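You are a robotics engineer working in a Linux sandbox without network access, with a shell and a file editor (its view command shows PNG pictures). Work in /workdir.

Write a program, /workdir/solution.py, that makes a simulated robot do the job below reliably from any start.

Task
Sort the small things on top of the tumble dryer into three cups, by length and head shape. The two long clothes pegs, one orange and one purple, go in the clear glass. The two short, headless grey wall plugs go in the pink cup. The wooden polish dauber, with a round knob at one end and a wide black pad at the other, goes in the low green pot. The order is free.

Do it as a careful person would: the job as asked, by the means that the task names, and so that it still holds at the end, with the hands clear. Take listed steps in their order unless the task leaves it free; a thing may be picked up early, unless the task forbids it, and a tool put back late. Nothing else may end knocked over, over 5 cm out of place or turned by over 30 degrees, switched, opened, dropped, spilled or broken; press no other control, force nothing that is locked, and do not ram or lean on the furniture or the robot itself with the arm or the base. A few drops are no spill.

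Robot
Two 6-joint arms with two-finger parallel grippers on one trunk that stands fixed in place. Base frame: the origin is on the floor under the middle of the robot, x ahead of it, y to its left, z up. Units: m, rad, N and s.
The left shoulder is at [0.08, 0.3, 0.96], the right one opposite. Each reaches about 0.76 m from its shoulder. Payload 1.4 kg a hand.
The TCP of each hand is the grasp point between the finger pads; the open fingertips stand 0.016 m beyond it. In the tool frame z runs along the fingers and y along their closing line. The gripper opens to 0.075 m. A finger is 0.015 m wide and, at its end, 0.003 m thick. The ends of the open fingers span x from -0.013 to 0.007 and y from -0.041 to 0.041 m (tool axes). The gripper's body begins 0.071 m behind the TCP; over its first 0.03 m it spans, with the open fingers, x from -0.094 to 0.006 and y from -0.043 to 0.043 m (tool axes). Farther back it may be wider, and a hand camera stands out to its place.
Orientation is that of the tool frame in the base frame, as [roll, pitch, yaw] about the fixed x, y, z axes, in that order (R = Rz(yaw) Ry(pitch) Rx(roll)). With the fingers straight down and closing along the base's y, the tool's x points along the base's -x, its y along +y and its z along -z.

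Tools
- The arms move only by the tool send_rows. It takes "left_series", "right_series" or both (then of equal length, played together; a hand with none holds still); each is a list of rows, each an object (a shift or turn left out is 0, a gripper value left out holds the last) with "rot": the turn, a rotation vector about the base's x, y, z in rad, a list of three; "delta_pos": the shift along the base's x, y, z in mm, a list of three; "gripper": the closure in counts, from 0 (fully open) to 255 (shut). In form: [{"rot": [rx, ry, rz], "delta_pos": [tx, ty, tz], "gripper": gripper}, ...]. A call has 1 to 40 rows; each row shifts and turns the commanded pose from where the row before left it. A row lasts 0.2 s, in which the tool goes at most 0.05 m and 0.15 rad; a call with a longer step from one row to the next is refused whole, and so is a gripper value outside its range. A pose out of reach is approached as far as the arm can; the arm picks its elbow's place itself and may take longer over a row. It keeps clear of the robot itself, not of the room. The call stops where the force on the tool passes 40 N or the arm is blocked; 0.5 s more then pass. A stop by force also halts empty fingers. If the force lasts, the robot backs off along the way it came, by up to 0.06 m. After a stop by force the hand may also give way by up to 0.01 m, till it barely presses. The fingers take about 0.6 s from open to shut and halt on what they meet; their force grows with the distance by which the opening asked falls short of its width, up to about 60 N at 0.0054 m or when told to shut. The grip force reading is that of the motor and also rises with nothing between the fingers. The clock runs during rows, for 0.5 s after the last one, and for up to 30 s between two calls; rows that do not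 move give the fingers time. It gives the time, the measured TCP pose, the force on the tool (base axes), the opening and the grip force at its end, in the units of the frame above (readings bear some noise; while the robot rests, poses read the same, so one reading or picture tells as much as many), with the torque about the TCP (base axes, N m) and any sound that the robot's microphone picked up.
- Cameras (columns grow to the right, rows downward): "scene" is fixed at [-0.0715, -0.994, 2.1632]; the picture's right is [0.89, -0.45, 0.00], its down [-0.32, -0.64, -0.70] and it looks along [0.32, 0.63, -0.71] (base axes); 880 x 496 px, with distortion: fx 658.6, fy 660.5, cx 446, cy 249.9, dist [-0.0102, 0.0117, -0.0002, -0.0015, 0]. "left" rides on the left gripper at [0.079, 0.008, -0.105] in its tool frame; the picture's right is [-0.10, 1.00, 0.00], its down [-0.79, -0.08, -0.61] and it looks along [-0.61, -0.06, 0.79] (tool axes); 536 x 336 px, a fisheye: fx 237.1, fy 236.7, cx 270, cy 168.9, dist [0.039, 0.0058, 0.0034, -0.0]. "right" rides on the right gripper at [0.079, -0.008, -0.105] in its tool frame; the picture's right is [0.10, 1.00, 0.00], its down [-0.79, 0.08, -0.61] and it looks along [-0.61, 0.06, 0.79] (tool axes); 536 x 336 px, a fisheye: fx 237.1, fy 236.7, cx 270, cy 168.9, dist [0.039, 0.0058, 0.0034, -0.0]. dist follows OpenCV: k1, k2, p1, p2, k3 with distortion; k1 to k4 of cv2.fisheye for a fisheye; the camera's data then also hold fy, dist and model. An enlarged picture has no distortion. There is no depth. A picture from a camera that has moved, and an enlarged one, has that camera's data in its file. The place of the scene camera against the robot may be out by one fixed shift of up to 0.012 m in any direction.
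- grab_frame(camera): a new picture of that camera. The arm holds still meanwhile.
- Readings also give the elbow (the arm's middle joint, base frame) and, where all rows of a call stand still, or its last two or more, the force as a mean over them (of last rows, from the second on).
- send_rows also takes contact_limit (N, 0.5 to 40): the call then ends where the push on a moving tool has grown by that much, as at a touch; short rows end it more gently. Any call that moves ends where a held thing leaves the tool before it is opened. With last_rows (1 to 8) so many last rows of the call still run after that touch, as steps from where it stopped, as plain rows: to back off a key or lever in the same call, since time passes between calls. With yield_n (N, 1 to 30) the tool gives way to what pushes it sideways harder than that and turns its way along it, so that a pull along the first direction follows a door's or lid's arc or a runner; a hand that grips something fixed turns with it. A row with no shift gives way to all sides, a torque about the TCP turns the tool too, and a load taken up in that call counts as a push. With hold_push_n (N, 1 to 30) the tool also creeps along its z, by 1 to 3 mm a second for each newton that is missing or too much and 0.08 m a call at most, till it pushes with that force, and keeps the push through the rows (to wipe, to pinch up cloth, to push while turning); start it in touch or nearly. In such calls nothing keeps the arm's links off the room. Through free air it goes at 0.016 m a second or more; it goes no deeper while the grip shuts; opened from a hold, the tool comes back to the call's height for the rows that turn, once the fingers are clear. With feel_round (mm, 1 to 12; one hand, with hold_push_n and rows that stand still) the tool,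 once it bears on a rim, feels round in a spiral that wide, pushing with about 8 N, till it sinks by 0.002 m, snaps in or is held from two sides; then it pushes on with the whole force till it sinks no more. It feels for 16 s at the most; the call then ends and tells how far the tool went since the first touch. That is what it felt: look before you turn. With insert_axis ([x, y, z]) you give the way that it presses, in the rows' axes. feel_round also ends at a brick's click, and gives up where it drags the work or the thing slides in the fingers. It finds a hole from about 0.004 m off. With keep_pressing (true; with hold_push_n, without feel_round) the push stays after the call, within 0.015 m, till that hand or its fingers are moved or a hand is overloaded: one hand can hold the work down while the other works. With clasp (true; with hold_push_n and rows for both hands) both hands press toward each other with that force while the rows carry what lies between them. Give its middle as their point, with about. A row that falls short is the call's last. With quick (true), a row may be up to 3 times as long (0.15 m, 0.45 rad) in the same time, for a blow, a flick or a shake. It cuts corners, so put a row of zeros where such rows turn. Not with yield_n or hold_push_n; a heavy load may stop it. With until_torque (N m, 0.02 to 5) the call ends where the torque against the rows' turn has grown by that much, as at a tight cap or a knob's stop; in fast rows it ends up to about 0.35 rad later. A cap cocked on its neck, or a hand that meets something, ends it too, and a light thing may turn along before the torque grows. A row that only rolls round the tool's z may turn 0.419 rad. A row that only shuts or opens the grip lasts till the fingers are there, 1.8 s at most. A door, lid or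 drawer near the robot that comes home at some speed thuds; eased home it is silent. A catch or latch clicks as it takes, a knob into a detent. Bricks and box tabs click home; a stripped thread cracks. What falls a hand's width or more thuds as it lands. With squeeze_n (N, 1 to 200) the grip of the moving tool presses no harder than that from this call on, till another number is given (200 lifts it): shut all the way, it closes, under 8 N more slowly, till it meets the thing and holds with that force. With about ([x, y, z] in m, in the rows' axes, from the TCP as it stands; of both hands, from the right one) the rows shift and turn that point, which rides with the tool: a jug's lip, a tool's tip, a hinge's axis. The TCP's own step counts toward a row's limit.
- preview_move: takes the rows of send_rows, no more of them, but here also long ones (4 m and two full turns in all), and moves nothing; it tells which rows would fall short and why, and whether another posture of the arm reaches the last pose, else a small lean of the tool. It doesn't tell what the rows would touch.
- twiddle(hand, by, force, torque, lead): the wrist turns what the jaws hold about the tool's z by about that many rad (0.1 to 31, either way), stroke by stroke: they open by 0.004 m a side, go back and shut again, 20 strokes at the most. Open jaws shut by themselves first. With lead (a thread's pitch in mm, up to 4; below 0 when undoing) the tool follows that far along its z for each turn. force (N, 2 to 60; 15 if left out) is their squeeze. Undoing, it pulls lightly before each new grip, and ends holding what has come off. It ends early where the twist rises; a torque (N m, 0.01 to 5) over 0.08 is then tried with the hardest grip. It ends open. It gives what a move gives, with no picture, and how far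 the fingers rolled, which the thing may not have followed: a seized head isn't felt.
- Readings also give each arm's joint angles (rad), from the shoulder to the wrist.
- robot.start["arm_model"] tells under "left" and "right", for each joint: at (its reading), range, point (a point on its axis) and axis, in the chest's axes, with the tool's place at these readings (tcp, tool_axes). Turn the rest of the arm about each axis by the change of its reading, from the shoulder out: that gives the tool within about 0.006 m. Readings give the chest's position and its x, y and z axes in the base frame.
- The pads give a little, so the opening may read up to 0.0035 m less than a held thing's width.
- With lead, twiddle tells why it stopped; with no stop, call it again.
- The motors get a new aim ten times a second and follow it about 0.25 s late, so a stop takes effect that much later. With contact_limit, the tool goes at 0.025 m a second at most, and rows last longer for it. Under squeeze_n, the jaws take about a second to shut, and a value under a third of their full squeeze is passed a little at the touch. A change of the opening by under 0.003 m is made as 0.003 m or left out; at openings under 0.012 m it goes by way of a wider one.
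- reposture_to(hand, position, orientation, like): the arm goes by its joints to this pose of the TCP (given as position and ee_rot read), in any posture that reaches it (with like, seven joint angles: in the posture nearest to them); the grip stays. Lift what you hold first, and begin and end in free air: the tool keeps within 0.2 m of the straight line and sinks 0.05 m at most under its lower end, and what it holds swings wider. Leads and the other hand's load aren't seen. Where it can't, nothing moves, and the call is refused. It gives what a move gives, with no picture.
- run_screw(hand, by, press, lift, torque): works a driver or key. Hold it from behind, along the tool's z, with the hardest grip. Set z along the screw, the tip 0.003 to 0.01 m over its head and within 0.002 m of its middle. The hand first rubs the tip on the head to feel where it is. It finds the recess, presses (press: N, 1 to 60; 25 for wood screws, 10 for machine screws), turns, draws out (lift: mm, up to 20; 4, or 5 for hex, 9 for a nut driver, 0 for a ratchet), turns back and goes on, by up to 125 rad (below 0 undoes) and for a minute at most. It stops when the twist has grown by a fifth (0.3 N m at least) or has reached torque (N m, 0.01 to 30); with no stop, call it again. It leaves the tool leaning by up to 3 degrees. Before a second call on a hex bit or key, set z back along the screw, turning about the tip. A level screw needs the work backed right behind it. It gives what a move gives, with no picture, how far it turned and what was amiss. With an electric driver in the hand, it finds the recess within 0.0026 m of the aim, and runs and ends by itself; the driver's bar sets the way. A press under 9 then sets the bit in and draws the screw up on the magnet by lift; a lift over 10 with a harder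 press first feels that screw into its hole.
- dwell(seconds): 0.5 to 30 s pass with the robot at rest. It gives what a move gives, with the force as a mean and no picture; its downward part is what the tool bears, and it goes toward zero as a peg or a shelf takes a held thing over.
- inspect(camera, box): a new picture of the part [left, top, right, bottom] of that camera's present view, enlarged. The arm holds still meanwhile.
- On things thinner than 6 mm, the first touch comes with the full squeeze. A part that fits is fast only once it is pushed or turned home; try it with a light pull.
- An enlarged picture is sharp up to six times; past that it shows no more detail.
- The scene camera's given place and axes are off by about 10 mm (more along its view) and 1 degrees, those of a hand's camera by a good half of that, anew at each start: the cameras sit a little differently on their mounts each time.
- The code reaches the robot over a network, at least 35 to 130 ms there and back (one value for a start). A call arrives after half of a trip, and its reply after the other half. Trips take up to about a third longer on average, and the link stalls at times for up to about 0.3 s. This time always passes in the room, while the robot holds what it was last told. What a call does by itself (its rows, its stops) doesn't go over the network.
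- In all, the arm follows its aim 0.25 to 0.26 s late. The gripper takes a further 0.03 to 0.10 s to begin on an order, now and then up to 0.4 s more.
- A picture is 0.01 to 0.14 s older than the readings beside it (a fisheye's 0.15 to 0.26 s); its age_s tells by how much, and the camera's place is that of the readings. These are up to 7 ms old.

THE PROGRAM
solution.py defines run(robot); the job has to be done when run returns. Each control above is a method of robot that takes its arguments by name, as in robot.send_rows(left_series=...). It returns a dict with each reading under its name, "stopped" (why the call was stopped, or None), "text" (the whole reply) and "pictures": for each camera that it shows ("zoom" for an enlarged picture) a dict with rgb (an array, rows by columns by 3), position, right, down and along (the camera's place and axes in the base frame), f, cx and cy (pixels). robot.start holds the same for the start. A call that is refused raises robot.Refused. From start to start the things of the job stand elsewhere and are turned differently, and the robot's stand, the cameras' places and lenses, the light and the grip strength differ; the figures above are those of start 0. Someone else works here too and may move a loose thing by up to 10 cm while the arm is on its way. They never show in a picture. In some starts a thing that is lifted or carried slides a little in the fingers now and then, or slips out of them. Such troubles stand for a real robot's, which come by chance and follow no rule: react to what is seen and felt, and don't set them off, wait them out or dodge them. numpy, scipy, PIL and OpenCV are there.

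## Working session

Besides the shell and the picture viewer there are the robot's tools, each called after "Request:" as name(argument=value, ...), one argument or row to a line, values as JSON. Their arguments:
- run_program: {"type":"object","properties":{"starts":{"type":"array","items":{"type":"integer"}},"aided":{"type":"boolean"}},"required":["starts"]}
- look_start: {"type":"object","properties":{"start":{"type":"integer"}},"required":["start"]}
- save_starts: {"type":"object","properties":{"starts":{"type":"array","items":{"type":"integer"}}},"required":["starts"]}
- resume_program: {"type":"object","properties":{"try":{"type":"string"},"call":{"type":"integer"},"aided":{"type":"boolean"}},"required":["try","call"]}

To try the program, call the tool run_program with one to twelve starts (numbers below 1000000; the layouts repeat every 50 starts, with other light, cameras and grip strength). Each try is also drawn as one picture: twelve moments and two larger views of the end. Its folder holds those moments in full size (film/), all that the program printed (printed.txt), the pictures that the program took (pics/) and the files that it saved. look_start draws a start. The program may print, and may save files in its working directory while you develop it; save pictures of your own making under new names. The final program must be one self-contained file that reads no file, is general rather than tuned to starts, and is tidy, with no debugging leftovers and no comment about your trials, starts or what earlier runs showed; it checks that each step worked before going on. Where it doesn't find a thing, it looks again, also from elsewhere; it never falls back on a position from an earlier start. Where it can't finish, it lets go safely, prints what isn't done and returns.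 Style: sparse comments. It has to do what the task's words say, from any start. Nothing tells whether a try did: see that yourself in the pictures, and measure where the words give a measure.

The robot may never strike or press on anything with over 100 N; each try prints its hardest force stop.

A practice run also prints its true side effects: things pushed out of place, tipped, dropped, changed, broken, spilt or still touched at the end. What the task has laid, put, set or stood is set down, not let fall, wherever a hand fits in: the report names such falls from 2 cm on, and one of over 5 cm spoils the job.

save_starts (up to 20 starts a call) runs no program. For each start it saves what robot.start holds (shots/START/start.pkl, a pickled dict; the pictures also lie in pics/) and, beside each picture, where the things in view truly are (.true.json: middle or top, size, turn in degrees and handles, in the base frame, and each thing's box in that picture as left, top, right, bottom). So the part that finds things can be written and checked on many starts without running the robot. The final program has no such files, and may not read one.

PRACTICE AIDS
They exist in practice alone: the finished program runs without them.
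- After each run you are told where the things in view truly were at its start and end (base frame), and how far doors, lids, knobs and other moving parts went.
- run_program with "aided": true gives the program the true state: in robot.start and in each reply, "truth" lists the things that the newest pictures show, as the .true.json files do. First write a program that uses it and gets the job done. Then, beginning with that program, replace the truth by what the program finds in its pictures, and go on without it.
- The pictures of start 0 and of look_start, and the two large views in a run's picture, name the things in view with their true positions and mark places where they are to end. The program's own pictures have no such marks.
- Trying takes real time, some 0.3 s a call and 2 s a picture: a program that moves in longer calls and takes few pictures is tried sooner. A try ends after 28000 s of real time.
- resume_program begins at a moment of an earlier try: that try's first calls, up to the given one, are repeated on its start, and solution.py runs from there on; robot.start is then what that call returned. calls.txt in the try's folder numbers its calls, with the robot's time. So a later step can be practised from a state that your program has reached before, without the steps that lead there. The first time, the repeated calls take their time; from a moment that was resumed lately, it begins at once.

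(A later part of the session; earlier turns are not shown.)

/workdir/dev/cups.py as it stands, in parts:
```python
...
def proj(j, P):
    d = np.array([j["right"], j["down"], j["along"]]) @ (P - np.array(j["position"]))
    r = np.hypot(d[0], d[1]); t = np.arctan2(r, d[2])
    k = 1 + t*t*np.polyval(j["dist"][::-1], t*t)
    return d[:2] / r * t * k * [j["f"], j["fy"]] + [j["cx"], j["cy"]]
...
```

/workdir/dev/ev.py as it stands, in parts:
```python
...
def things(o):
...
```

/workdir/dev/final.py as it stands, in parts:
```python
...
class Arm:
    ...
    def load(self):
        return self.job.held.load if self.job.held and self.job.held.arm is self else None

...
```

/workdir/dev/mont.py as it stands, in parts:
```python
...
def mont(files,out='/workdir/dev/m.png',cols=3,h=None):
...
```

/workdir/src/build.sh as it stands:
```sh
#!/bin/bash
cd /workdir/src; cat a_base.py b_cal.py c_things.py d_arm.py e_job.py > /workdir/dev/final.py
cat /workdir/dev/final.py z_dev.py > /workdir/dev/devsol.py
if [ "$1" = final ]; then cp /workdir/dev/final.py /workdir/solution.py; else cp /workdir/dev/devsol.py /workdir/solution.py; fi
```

View /workdir/dev/m1.png

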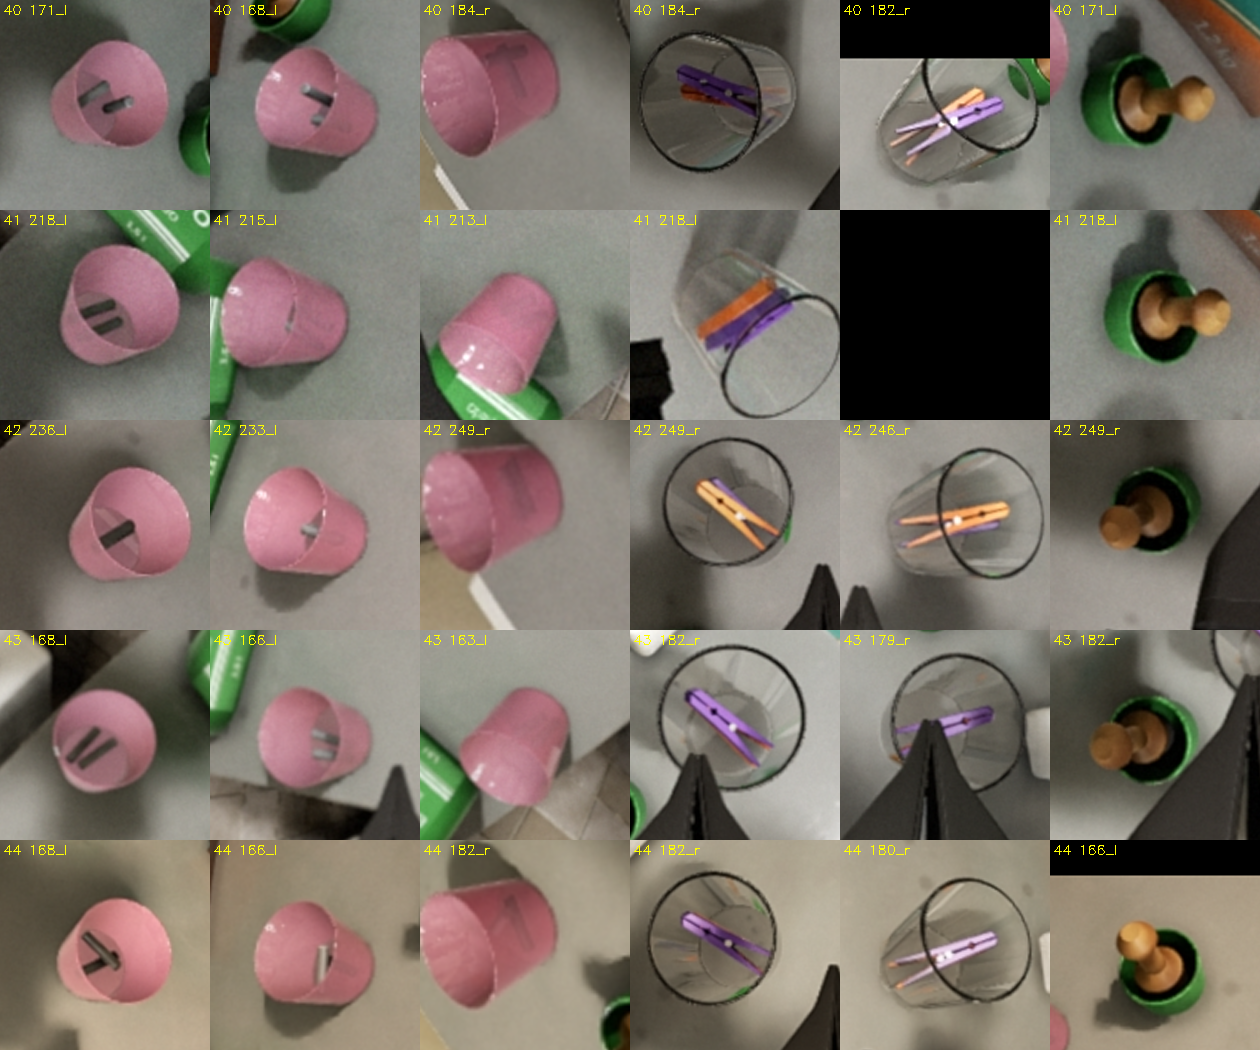

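View /workdir/dev/m2.png

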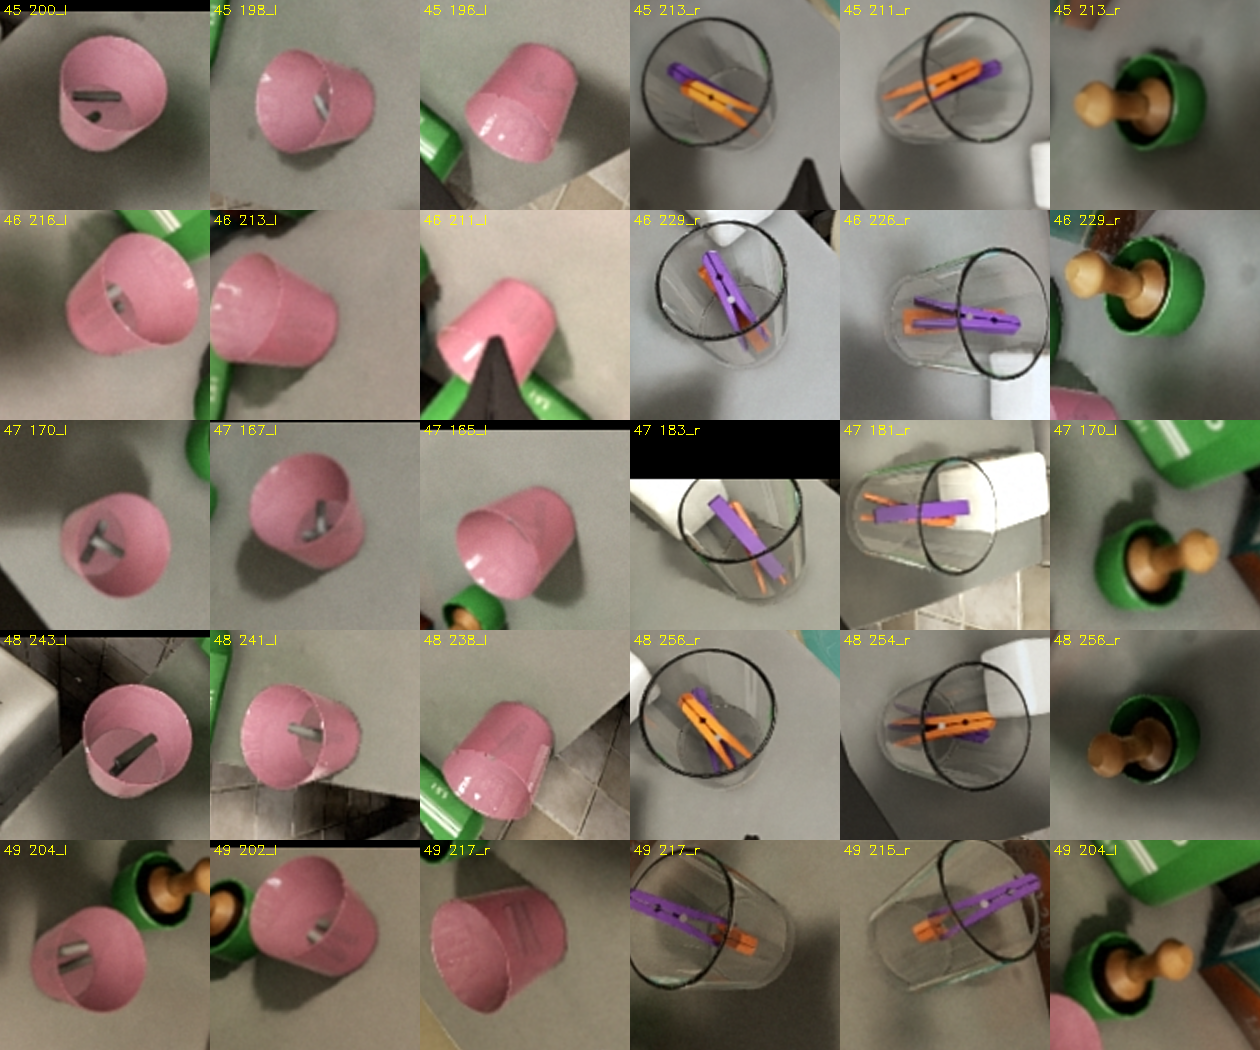

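```bash
cd /workdir/dev; for s in 42 46 48 49; do echo == $s; ls ../runs/016_start$s/pics/*.png | xargs -n1 basename | tr '\n' ' '; echo; done; sed -n 60,190p ../runs/016_start49/calls.txt | cut -c1-150 | head -20; cat mont.py
```

```text
== 42
000_left.png 000_right.png 000_scene.png 008_left.png 010_left.png 013_left.png 016_left.png 018_left.png 024_right.png 026_right.png 029_right.png 032_right.png 034_right.png 038_right.png 040_right.png 049_right.png 051_right.png 060_right.png 062_right.png 080_left.png 082_left.png 085_left.png 087_left.png 090_left.png 095_right.png 097_right.png 100_right.png 102_right.png 105_right.png 109_right.png 111_right.png 119_right.png 122_right.png 133_left.png 135_left.png 143_left.png 145_left.png 156_left.png 158_left.png 161_left.png 163_left.png 165_left.png 170_right.png 172_right.png 174_right.png 177_right.png 179_right.png 182_right.png 185_right.png 193_right.png 195_right.png 206_left.png 208_left.png 217_left.png 220_left.png 229_left.png 231_left.png 233_left.png 236_left.png 238_left.png 242_right.png 244_right.png 246_right.png 249_right.png 251_right.png 
== 46
000_left.png 000_right.png 000_scene.png 008_left.png 010_left.png 012_left.png 016_left.png 018_left.png 024_right.png 026_right.png 029_right.png 032_right.png 034_right.png 038_right.png 040_right.png 052_right.png 054_right.png 064_right.png 066_right.png 075_right.png 077_right.png 087_right.png 089_right.png 106_left.png 108_left.png 111_left.png 113_left.png 116_left.png 121_right.png 123_right.png 125_right.png 128_right.png 130_right.png 135_left.png 137_left.png 146_left.png 148_left.png 161_left.png 163_left.png 171_left.png 173_left.png 186_right.png 188_right.png 196_right.png 198_right.png 209_left.png 211_left.png 213_left.png 216_left.png 218_left.png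 222_right.png 224_right.png 226_right.png 229_right.png 231_right.png 
== 48
000_left.png 000_right.png 000_scene.png 008_left.png 010_left.png 012_left.png 015_left.png 017_left.png 023_right.png 025_right.png 027_right.png 031_right.png 033_right.png 037_right.png 039_right.png 048_right.png 050_right.png 062_right.png 064_right.png 069_left.png 071_left.png 074_left.png 077_left.png 079_left.png 084_right.png 087_right.png 089_right.png 092_right.png 094_right.png 098_right.png 100_right.png 108_right.png 110_right.png 124_left.png 126_left.png 135_left.png 137_left.png 147_left.png 149_left.png 157_left.png 159_left.png 171_right.png 173_right.png 190_left.png 192_left.png 194_left.png 197_left.png 199_left.png 203_right.png 205_right.png 208_right.png 210_right.png 212_right.png 216_right.png 218_right.png 226_right.png 228_right.png 236_left.png 238_left.png 241_left.png 243_left.png 245_left.png 249_right.png 252_right.png 254_right.png 256_right.png 258_right.png 
== 49
000_left.png 000_right.png 000_scene.png 008_left.png 010_left.png 013_left.png 016_left.png 018_left.png 024_right.png 026_right.png 029_right.png 032_right.png 034_right.png 040_left.png 042_left.png 051_left.png 053_left.png 066_right.png 068_right.png 079_right.png 081_right.png 091_right.png 093_right.png 099_left.png 101_left.png 104_left.png 107_left.png 109_left.png 114_right.png 116_right.png 118_right.png 121_right.png 123_right.png 128_left.png 130_left.png 138_left.png 140_left.png 150_left.png 152_left.png 160_left.png 162_left.png 174_right.png 176_right.png 184_right.png 186_right.png 198_left.png 200_left.png 202_left.png 204_left.png 206_left.png 211_right.png 213_right.png 215_right.png 217_right.png 220_right.png 
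60 135.6 s send_rows
61 135.7 s grab_frame
62 137.3 s send_rows
63 137.4 s grab_frame
64 138.5 s send_rows
65 140.9 s send_rows
66 142.3 s send_rows
67 143.3 s send_rows
68 145.7 s send_rows
69 150.0 s send_rows
70 151.4 s send_rows
71 151.4 s grab_frame
72 153.8 s send_rows
73 153.9 s grab_frame
74 156.0 s send_rows
75 161.0 s send_rows
76 163.8 s send_rows
77 167.2 s send_rows
78 167.3 s grab_frame
79 169.5 s send_rows
import cv2,sys,numpy as np
def mont(files,out='/workdir/dev/m.png',cols=3,h=None):
    ims=[cv2.imread(f) if isinstance(f,str) else f for f in files]
    if h: ims=[cv2.resize(i,(int(i.shape[1]*h/i.shape[0]),h),interpolation=cv2.INTER_AREA if h<i.shape[0] else cv2.INTER_CUBIC) for i in ims]
    rows=[]
    for k in range(0,len(ims),cols):
        r=ims[k:k+cols]; H=max(i.shape[0] for i in r)
        rows.append(np.hstack([np.pad(i,((0,H-i.shape[0]),(0,2),(0,0))) for i in r]))
    W=max(r.shape[1] for r in rows)
    cv2.imwrite(out,np.vstack([np.pad(r,((0,2),(0,W-r.shape[1]),(0,0))) for r in rows]))
if __name__=='__main__':
    mont(sys.argv[3:],cols=int(sys.argv[1]),h=int(sys.argv[2]) or None)
```

View /workdir/runs/016_start48/film.png

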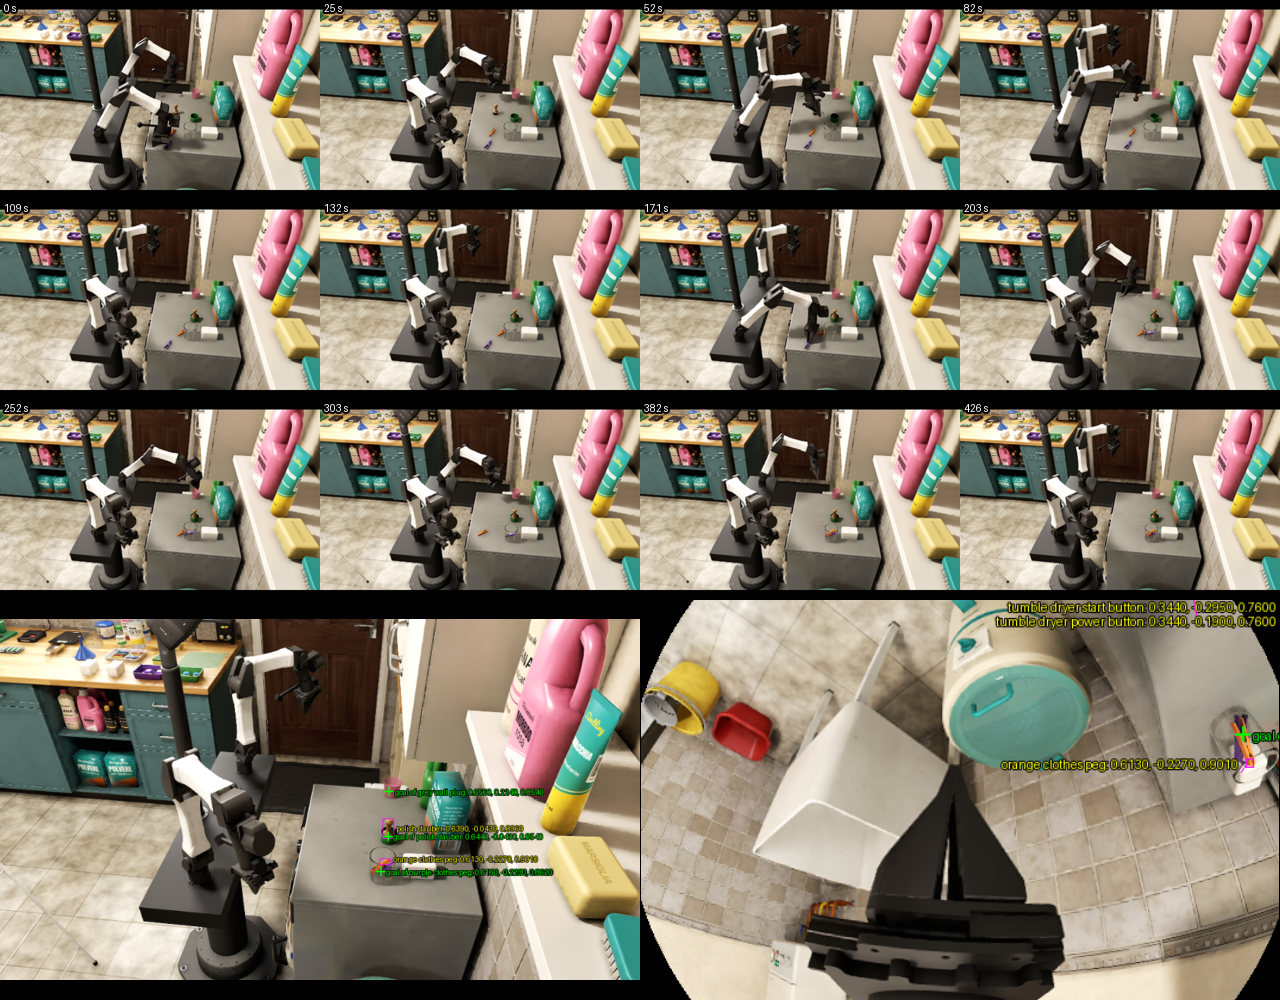

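```bash
cd /workdir/dev; cat > crop.py <<'EOF'
"""crop.py cols half_m  RUN:pic:x,y,z ... -> m.png"""
import sys, json, glob, numpy as np, cv2
from mont import mont
def proj(j, P):
    d = np.array([j["right"], j["down"], j["along"]]) @ (P - np.array(j["position"]))
    r = np.hypot(d[0], d[1]); t = np.arctan2(r, d[2])
    k = 1 + t*t*np.polyval(j["dist"][::-1], t*t)
    return d[:2] / r * t * k * [j["f"], j["fy"]] + [j["cx"], j["cy"]]
cols, half = int(sys.argv[1]), float(sys.argv[2]); S = 1260 // cols; ims = []
for a in sys.argv[3:]:
    run, pics, P = a.split(":"); P = np.array(P.split(","), float)
    for pic in pics.split(","):
        f = glob.glob(f"../runs/{run}/pics/{int(pic):03d}_*.json")[0]
        j = json.load(open(f)); uv = proj(j, P); h = 237 * half / np.linalg.norm(P - j["position"])
        M = np.array([[S/2/h, 0, S/2 - uv[0]*S/2/h], [0, S/2/h, S/2 - uv[1]*S/2/h]])
        t = cv2.warpAffine(cv2.imread(f[:-4] + "png"), M, (S, S), flags=cv2.INTER_CUBIC)
        cv2.putText(t, run[4:] + " " + pic, (3, 14), 0, 0.45, (0, 255, 255), 1); ims.append(t)
mont(ims, cols=cols)
EOF
python crop.py 4 0.06 016_start42:217,220,236,249:.685,.156,.875 016_start46:171,173,216,218:.741,.11,.875 016_start48:157,159,197,243:.656,.224,.875 016_start49:184,186,204,215:.685,-.099,.91
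```

```text
(no output)
```

View /workdir/dev/m.png

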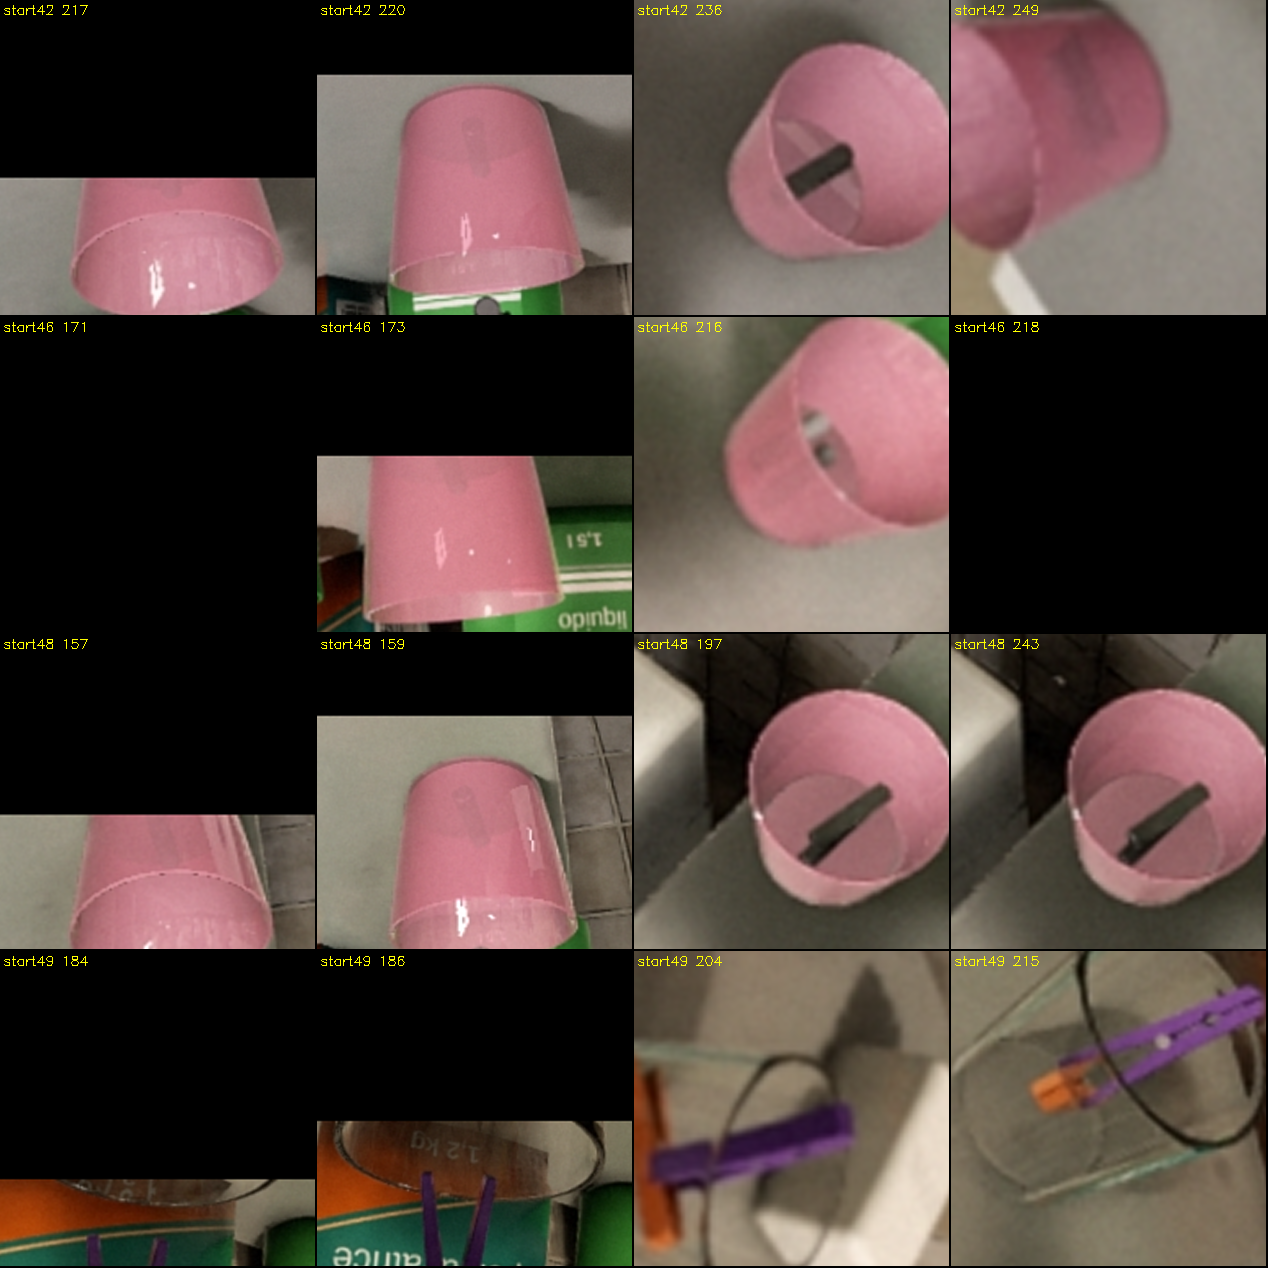

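```bash
cd /workdir/dev; python crop.py 5 0.11 016_start48:25,31,62,64,87,92,108,110,171,173,205,210,226,228,256:.6,-.21,.88; cp m.png m1.png; python - <<'EOF'
import cv2,glob,numpy as np
from mont import mont
fs=sorted(glob.glob('../runs/016_start48/film/*.png')); ims=[]
for f in fs:
    im=cv2.imread(f); h,w=im.shape[:2]
    c=im[int(.55*h):int(.9*h),int(.45*w):int(.72*w)]; c=cv2.resize(c,(315,230),interpolation=cv2.INTER_CUBIC)
    cv2.putText(c,f.split('/')[-1],(3,14),0,.5,(0,255,255),1); ims.append(c)
mont(ims,out='/workdir/dev/m2.png',cols=4)
EOF
```

```text
(no output)
```

View /workdir/dev/m1.png

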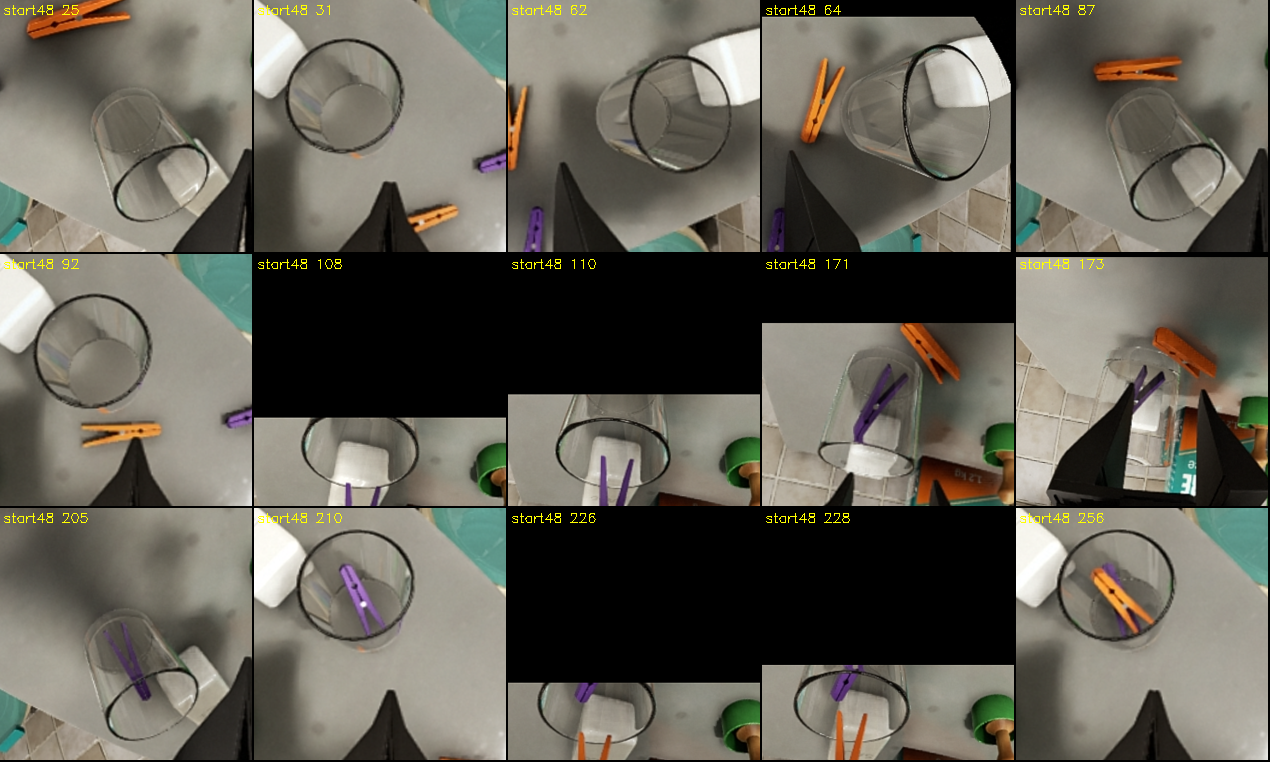

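View /workdir/dev/m2.png

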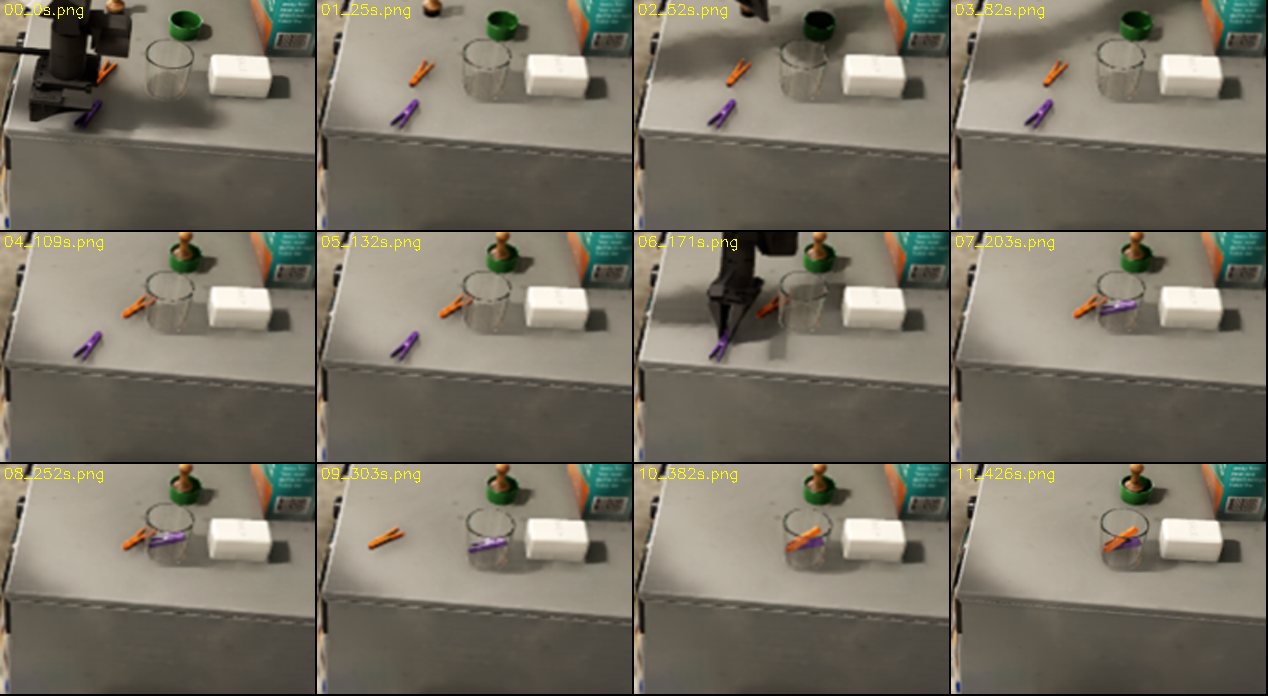

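```bash
cd /workdir/dev; cat > hang.py <<'EOF'
import json,glob,sys,numpy as np
def axes(run,n):
    j=json.load(open(glob.glob(f"../runs/{run}/pics/{n:03d}_*.json")[0]))
    side='left' if 'left' in glob.glob(f"../runs/{run}/pics/{n:03d}_*.json")[0] else 'right'
    s=1 if side=='left' else -1
    M=np.array([[-0.10*s,1,0],[-0.79,-0.08*s,-0.61],[-0.61,-0.06*s,0.79]]).T
    C=np.array([j['right'],j['down'],j['along']]).T
    u,_,v=np.linalg.svd(C@M.T); return u@v
for run,a,b in [('016_start49',68,81),('016_start49',176,186),('016_start48',100,110),('016_start48',218,228),('016_start40',71,82),('016_start40',93,104),('016_start46',66,77)]:
    A,B=axes(run,a),axes(run,b)
    print(run,a,b,'tool x z-comp',np.degrees(np.arcsin(-A[2,0])).round(),np.degrees(np.arcsin(-B[2,0])).round(), 'z', A[:,2].round(2),B[:,2].round(2))
EOF
python hang.py; python mont.py 3 280 ../runs/016_start49/pics/{066,068,079,081,118,121}_right.png; cp m.png m1.png; python crop.py 4 0.07 016_start49:107,116,118,121:.685,-.099,.9; python mont.py 1 0 m1.png m.png; sed -n 1,70p ../src/z_dev.py
```

```text
016_start49 68 81 tool x z-comp -9.0 64.0 z [ 0.19 -0.03 -0.98] [ 0.85  0.27 -0.45]
016_start49 176 186 tool x z-comp -1.0 64.0 z [ 0.02 -0.01 -1.  ] [ 0.85  0.27 -0.44]
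016_start48 100 110 tool x z-comp -17.0 43.0 z [ 0.07 -0.32 -0.95] [ 0.68  0.09 -0.73]
016_start48 218 228 tool x z-comp -26.0 46.0 z [ 0.1   0.44 -0.89] [ 0.71  0.1  -0.7 ]
016_start40 71 82 tool x z-comp 7.0 63.0 z [-0.21  0.08 -0.97] [ 0.83  0.33 -0.45]
016_start40 93 104 tool x z-comp 1.0 51.0 z [ 0.01 -0.01 -1.  ] [ 0.73  0.29 -0.62]
016_start46 66 77 tool x z-comp -4.0 54.0 z [ 0.03 -0.07 -1.  ] [ 0.79  0.16 -0.59]


# ======== development only
import pickle as _pk, time as _tm
np.set_printoptions(precision=1, suppress=True, linewidth=200)
_LOG, _J = [], []
def _log(*a): _LOG.append(' '.join(map(str, a)))
class _Rec:
    def __init__(s, r): s.r, s.start, s.Refused, s.calls = r, r.start, r.Refused, []
    def __getattr__(s, n):
        def f(**k):
            out = getattr(s.r, n)(**k); s.calls.append((n, k, out)); return out
        return f
def _wrap(cls, name, after):
    f = getattr(cls, name)
    def g(self, *a, **k):
        t0 = _tm.process_time(); out = f(self, *a, **k); after(self, out, _tm.process_time() - t0, *a, **k); return out
    setattr(cls, name, g)
def _mm(p): return np.round(np.asarray(p) * 1000, 1)
def _where(t): return '%s %s%s' % (t.name, None if t.pose is None else np.r_[_mm(t.pose[:2]), np.degrees(t.pose[2])].round().astype(int), '*' * int(t.done))
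def _n(j): return '@%d' % len(j.robot.calls)
def _rel(p):
    r = p.release
    return r and 'rel %.1f tilt %.0f z %.0f foot %.0f' % (r.cost, np.degrees(np.arccos(-r.R[2, 2])), r.p[2] * 1000, 1000 * placed(p.load, r.p, r.R)[:, 2].min())
def _hook():
    _wrap(Job, 'take_stock', lambda j, o, dt, v, **k: _log('STOCK', _n(j), ' | '.join(map(_where, [*j.fixtures.values(), *j.items]))))
    _wrap(Job, 'plan', lambda j, p, dt, t: _log('PLAN', _n(j), t.name, p.arm.side, 'tilt %.0f' % np.degrees(p.tilt), p.grip[0], 'open', p.opening, 'cost %.1f' % p.grasp.cost, _rel(p)))
    _wrap(Arm, 'line', lambda a, o, dt, p, R, *x, **k: _log('   line', _n(a.job), _mm(p), 'err', _mm(a.pose()[0] - p), np.degrees(Rotation.from_matrix(a.pose()[1] @ R.T).as_rotvec()), 'F', a.job.reply[a.side + '_force'], 'w', a.width))
    _wrap(Arm, 'grip', lambda a, o, dt, w: (w or a.width > .002) and _log('   grip', _n(a.job), w, a.width, a.job.reply[a.side + '_grasp_force']))
    _wrap(Job, 'calibrate', lambda j, o, dt, v: _log('CAL', _mm(j.middle), *[np.r_[np.degrees(p[:6]), _mm(p[18:])] for p in j.calibration.params.values()]))
    f0, cp = fit, Job.check_place
    def fit2(kind, views, pose, span, leeway=0.0):
        m = f0(kind, views, pose, span, leeway)
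        if leeway: _log('   see', _n(_J[0]), _J[1].name, 'score %.2f share %.2f' % (m.score, m.share), 'shift', _mm((m.pose - pose)[:2]), 'elbow %.2f' % views[0].q[2])
        return m
    def cp2(j, arm, thing, shift):
        _J[:] = j, thing; return cp(j, arm, thing, shift)
    globals()['fit'], Job.check_place = fit2, cp2
    ci = colour_inside
    def ci2(thing, cup, views):
        out = ci(thing, cup, views); _log('   inside', thing.name, '%.2f' % out); return out
    globals()['colour_inside'] = ci2
    Trouble.__init__ = lambda s, m: (_log('TROUBLE', m), Exception.__init__(s, m))[1]
_hook()
_DROP = False
def _drops():
    f = Arm.follow
    def follow(arm, path, step=0.035):
        h = arm.job.held
        if h and h.arm is arm and h.release and step == 0.028 and not getattr(h.thing, 'dropped', False):
            h.thing.dropped = True; f(arm, path[:arm.job.random.integers(3, 16)], step); arm.grip(0.04); arm.grip(0); raise Trouble('test drop of the ' + h.thing.name)
        f(arm, path, step)
    Arm.follow = follow
if _DROP: _drops()
_run = run
def run(robot):
    rec = _Rec(robot)
    try: _run(rec)
    except BaseException:
        import traceback; _log(traceback.format_exc()); raise
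    finally:
        open('log.txt', 'w').write('\n'.join(_LOG) + '\n'); _pk.dump((robot.start, rec.calls), open('calls.pkl', 'wb'))
```

View /workdir/dev/m.png

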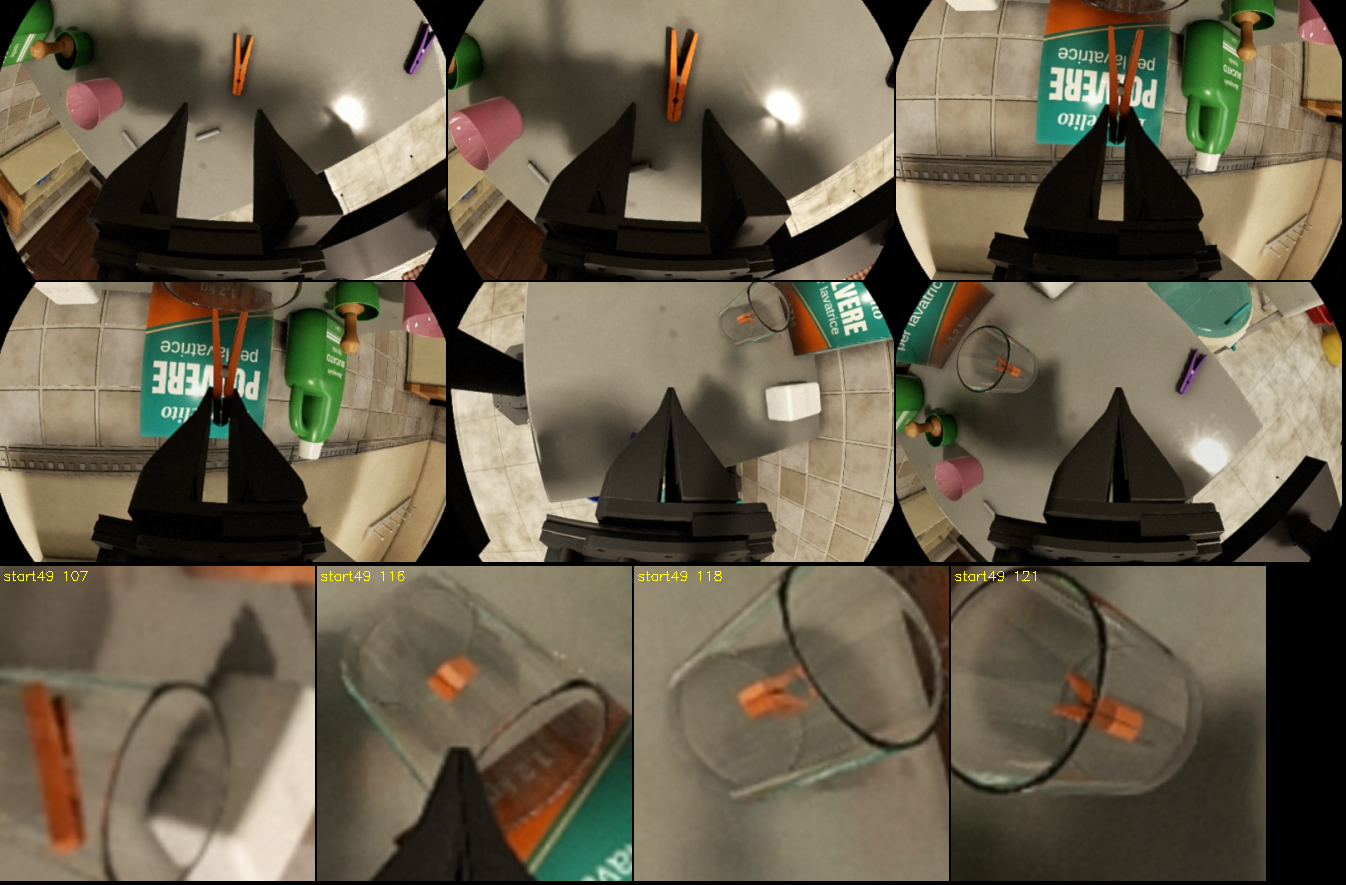

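```bash
cd /workdir/dev; cat fin.py; cat > hang2.py <<'EOF'
import glob,re,pickle,numpy as np
rows=[]
for d in sorted(glob.glob('../runs/01[0-5]_*')):
    try: log=open(d+'/log.txt').read(); start,calls=pickle.load(open(d+'/calls.pkl','rb'))
    except Exception: continue
    last={}
    for c in calls:
        for t in c[2].get('truth') or []:
            last[t['name']]=t
    plans={}
    for m in re.finditer(r'PLAN @(\d+) (\w+) peg (\w+) tilt (-?\d+).* rel [\d.]+ tilt (\d+) z (\d+) foot (\d+)',log):
        plans[m[2]]=(int(m[1]),int(m[5])-int(m[4]),int(m[7]))
    for k,(c,(n,h,f)) in enumerate(sorted(plans.items(),key=lambda kv:kv[1][0])):
        t=last.get(c+' clothes peg')
        if t: rows.append((h,k,f,round(t['middle'][2]*1000-850),t.get('turn',t.get('turned',t.get('turn_deg'))),d[8:]))
print(t)
for k in (0,1):
    print(k,' '.join(f"{r[0]}/{r[3]}/{r[4]}" for r in sorted(rows,key=lambda r:r[0]) if r[1]==k))
EOF
python hang2.py
```

```text
"""Last true places of all things against their cups, in aided runs."""
import sys,glob,pickle,numpy as np
from ev import things
G={'grey wall plug':'dose cup','orange clothes peg':'tooth glass','purple clothes peg':'tooth glass','polish dauber':'travel pot'}
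for f in sorted(glob.glob(f'/workdir/runs/{sys.argv[1]}_*')):
    st,calls=pickle.load(open(f+'/calls.pkl','rb')); L={}; first={}
    for n,k,o in calls:
        for m,l in things(o).items():
            first.setdefault(m,l)
            if m=='grey wall plug' and len(l)==1 and m in L: l=l+[x for x in L[m] if np.linalg.norm(x[0]-l[0][0])>3][-1:] if len(L[m])<2 else l+[max(L[m],key=lambda x:np.linalg.norm(x[0]-l[0][0]))]
            L[m]=l
    out=[]; ok=True
    for m,c in G.items():
        for p,t in L[m]:
            d=np.linalg.norm((p-L[c][0][0])[:2]); out.append('%s r%d z%d'%(m.split()[0][:3],d,p[2]-850)); ok&=d<30
    print(f.split('/')[-1],'OK ' if ok else 'BAD',' | '.join(out),' cups moved',[int(np.linalg.norm(L[c][0][0]-first[c][0][0])) for c in('dose cup','tooth glass','travel pot')])Traceback (most recent call last):
  File "/workdir/dev/hang2.py", line 15, in <module>
    if t: rows.append((h,k,f,round(t['middle'][2]*1000-850),t.get('turn',t.get('turned',t.get('turn_deg'))),d[8:]))
                                   ~^^^^^^^^^^
KeyError: 'middle'
```

```bash
cd /workdir/dev; cat > hang2.py <<'EOF'
import glob,re,pickle,numpy as np
from ev import things
rows=[]
for d in sorted(glob.glob('../runs/01[0-5]_*')):
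    try: log=open(d+'/log.txt').read(); start,calls=pickle.load(open(d+'/calls.pkl','rb'))
    except Exception: continue
    last={}
    for c in calls: last.update(things(c[2]))
    plans={}
    for m in re.finditer(r'PLAN @(\d+) (\w+) peg (\w+) tilt (-?\d+).* rel [\d.]+ tilt (\d+) z (\d+) foot (\d+)',log):
        plans[m[2]]=(int(m[1]),int(m[5])-int(m[4]),int(m[7]))
    for k,(c,(n,h,f)) in enumerate(sorted(plans.items(),key=lambda kv:kv[1][0])):
        t=last.get(c+' clothes peg')
        if t: rows.append((h,k,f,round(t[0][0][2]-850),round(t[0][1]),d[8:]))
for k in (0,1):
    print(k,' '.join(f"{r[0]}/{r[3]}/{r[4]}" for r in sorted(rows,key=lambda r:r[0]) if r[1]==k))
EOF
python hang2.py
```

```text
0 42/37/34 43/37/34 46/40/50 48/43/87 48/43/90 48/37/34 48/37/34 48/37/34 48/37/34 52/34/91 52/37/35 52/34/90 52/45/55 52/37/146 52/38/53 52/37/34 52/38/36 52/37/34 52/43/90 52/37/34 54/37/34 55/30/90 55/41/40 55/35/90 57/37/34 57/37/34 57/37/34 58/37/34 58/37/34 58/37/36 61/37/35 62/37/34 63/48/90 63/37/34 63/37/34 63/48/71 63/37/35 65/47/67 66/37/34 66/47/65 66/46/61 67/37/34 67/46/101 69/37/146 69/47/64 71/37/34 71/47/67 72/48/72
1 34/42/53 43/50/146 43/42/118 48/39/40 48/39/55 48/48/34 48/44/77 49/50/43 52/55/148 52/37/103 52/39/88 52/50/38 52/48/79 52/50/34 54/49/34 54/48/118 55/52/36 57/59/90 57/50/42 57/50/34 57/42/75 57/51/43 58/49/34 58/39/39 58/54/31 60/50/34 61/61/90 61/48/34 61/50/34 62/50/34 62/41/125 63/61/93 63/48/35 63/50/34 63/39/40 63/50/36 63/50/34 65/53/48 67/38/37 69/42/78 69/48/90 69/46/59 69/50/36 69/47/64 69/38/86 71/50/34 71/40/80 77/48/90
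```

```bash
cd /workdir; cp solution.py dev/final_v016.py; src/build.sh; md5sum dev/final_v016.py dev/final.py solution.py
```

```text
b607ffc7731795e2ca03733a9798778f  dev/final_v016.py
b607ffc7731795e2ca03733a9798778f  dev/final.py
a2674f154f6df64438f882167d1e403c  solution.py
```

Request:
run_program(
  starts=[48,42],
  aided=true,
)

```text
start 48: the program ran to its end; ended at 336 s after 182 calls; force stops 0; side effects: none; picture: runs/017_start48/film.png
truly, at the start (base frame, m): grey wall plug middle [0.401, 0.202, 0.854], turned 127.0 degrees; dose cup top [0.655, 0.224, 0.854], turned -148.0 degrees; grey wall plug middle [0.544, 0.227, 0.854], turned 119.0 degrees; orange clothes peg middle [0.496, -0.186, 0.855], turned 67.0 degrees; tooth glass top [0.61, -0.21, 0.862], turned 31.0 degrees; purple clothes peg middle [0.49, -0.296, 0.855], turned -115.0 degrees; polish dauber middle [0.511, 0.003, 0.892], turned 29.0 degrees; travel pot top [0.644, -0.043, 0.854], turned 71.0 degrees; purple clothes peg jaw middle [0.481, -0.291, 0.855], turned to -0.0 degrees (shut 0.0, open 20.0); tumble dryer start button middle [0.344, -0.295, 0.76], slid to -0.0 (shut 0.0, open 0.002); orange clothes peg jaw middle [0.505, -0.191, 0.855], turned to -0.0 degrees (shut 0.0, open 20.0); tumble dryer power button middle [0.344, -0.19, 0.76], slid to -0.0 (shut 0.0, open 0.002); tumble dryer water tank middle [0.418, 0.148, 0.768], slid to 0.0 (shut 0.0, open 0.2); tooth glass middle [0.61, -0.21, 0.896], turned 31.0 degrees; pink dosing cup middle [0.655, 0.224, 0.88], turned -148.0 degrees; tumble dryer program dial middle [0.336, -0.035, 0.776], turned to -0.0 degrees (shut 0.0, open 315.0)
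truly, at the end (base frame, m): dose cup top [0.658, 0.223, 0.854], turned -149.0 degrees; tooth glass top [0.61, -0.21, 0.862], turned 31.0 degrees; purple clothes peg middle [0.612, -0.216, 0.899], turned -178.0 degrees; polish dauber middle [0.64, -0.038, 0.896], turned 22.0 degrees; travel pot top [0.644, -0.043, 0.854], turned 71.0 degrees; tumble dryer start button middle [0.344, -0.295, 0.76], slid to -0.0 (shut 0.0, open 0.002); tumble dryer power button middle [0.344, -0.19, 0.76], slid to -0.0 (shut 0.0, open 0.002)
truly, parts that move: purple clothes peg jaw turns from 0 (shut) to 20 (open) degrees: -0 at the start, -0 to -0 on the way, -0 at the end; tumble dryer start button slides from 0 (shut) to 2 (open) mm: -0 at the start, -0 to -0 on the way, -0 at the end; orange clothes peg jaw turns from 0 (shut) to 20 (open) degrees: -0 at the start, -0 to -0 on the way, -0 at the end; tumble dryer power button slides from 0 (shut) to 2 (open) mm: -0 at the start, -0 to -0 on the way, -0 at the end; tumble dryer water tank slides from 0 (shut) to 200 (open) mm: 0 at the start, 0 to 0 on the way, 0 at the end; tumble dryer program dial turns from 0 (shut) to 315 (open) degrees: -0 at the start, -0 to -0 on the way, -0 at the end; spin dryer lid turns from 0 (shut) to 100 (open) degrees: -0 at the start, -0 to -0 on the way, -0 at the end; detergent cupboard light button slides from 0 (shut) to 2 (open) mm: -0 at the start, -0 to -0 on the way, -0 at the end
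Looking again: the plug is not seen in its place

start 42: the program ran to its end; ended at 422 s after 221 calls; force stops 0; side effects: none; picture: runs/017_start42/film.png
truly, at the start (base frame, m): grey wall plug middle [0.628, -0.031, 0.854], turned -170.0 degrees; dose cup top [0.685, 0.157, 0.854], turned -66.0 degrees; grey wall plug middle [0.566, 0.231, 0.854], turned -134.0 degrees; orange clothes peg middle [0.443, -0.315, 0.855], turned 15.0 degrees; tooth glass top [0.612, -0.166, 0.862], turned 52.0 degrees; purple clothes peg middle [0.502, -0.315, 0.855], turned 88.0 degrees; polish dauber middle [0.489, -0.141, 0.892], turned 148.0 degrees; travel pot top [0.559, -0.051, 0.854], turned -60.0 degrees; orange clothes peg jaw middle [0.444, -0.325, 0.855], turned to -0.0 degrees (shut 0.0, open 20.0); purple clothes peg jaw middle [0.512, -0.317, 0.855], turned to -0.0 degrees (shut 0.0, open 20.0); tumble dryer start button middle [0.394, -0.295, 0.76], slid to -0.0 (shut 0.0, open 0.002); tumble dryer power button middle [0.394, -0.19, 0.76], slid to -0.0 (shut 0.0, open 0.002); tumble dryer water tank middle [0.468, 0.148, 0.768], slid to 0.0 (shut 0.0, open 0.2); tooth glass middle [0.612, -0.166, 0.896], turned 52.0 degrees; tumble dryer program dial middle [0.386, -0.035, 0.776], turned to -0.0 degrees (shut 0.0, open 315.0); green travel pot middle [0.559, -0.051, 0.868], turned -60.0 degrees
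truly, at the end (base frame, m): dose cup top [0.686, 0.157, 0.854], turned -66.0 degrees; grey wall plug middle [0.683, 0.153, 0.858], turned -75.0 degrees; tooth glass top [0.612, -0.166, 0.862], turned 52.0 degrees; polish dauber middle [0.561, -0.05, 0.896], turned 154.0 degrees; travel pot top [0.559, -0.051, 0.854], turned -60.0 degrees; tumble dryer start button middle [0.394, -0.295, 0.76], slid to -0.0 (shut 0.0, open 0.002); tumble dryer power button middle [0.394, -0.19, 0.76], slid to -0.0 (shut 0.0, open 0.002)
truly, parts that move: orange clothes peg jaw turns from 0 (shut) to 20 (open) degrees: -0 at the start, -0 to -0 on the way, -0 at the end; purple clothes peg jaw turns from 0 (shut) to 20 (open) degrees: -0 at the start, -0 to -0 on the way, -0 at the end; tumble dryer start button slides from 0 (shut) to 2 (open) mm: -0 at the start, -0 to -0 on the way, -0 at the end; tumble dryer power button slides from 0 (shut) to 2 (open) mm: -0 at the start, -0 to -0 on the way, -0 at the end; tumble dryer water tank slides from 0 (shut) to 200 (open) mm: 0 at the start, 0 to 0 on the way, 0 at the end; tumble dryer program dial turns from 0 (shut) to 315 (open) degrees: -0 at the start, -0 to -0 on the way, -0 at the end; spin dryer lid turns from 0 (shut) to 100 (open) degrees: -0 at the start, -0 to -0 on the way, -0 at the end; dehumidifier dial turns from 0 (shut) to 180 (open) degrees: 0 at the start, 0 to 0 on the way, 0 at the end
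Looking again: the orange peg is not seen in its place
```

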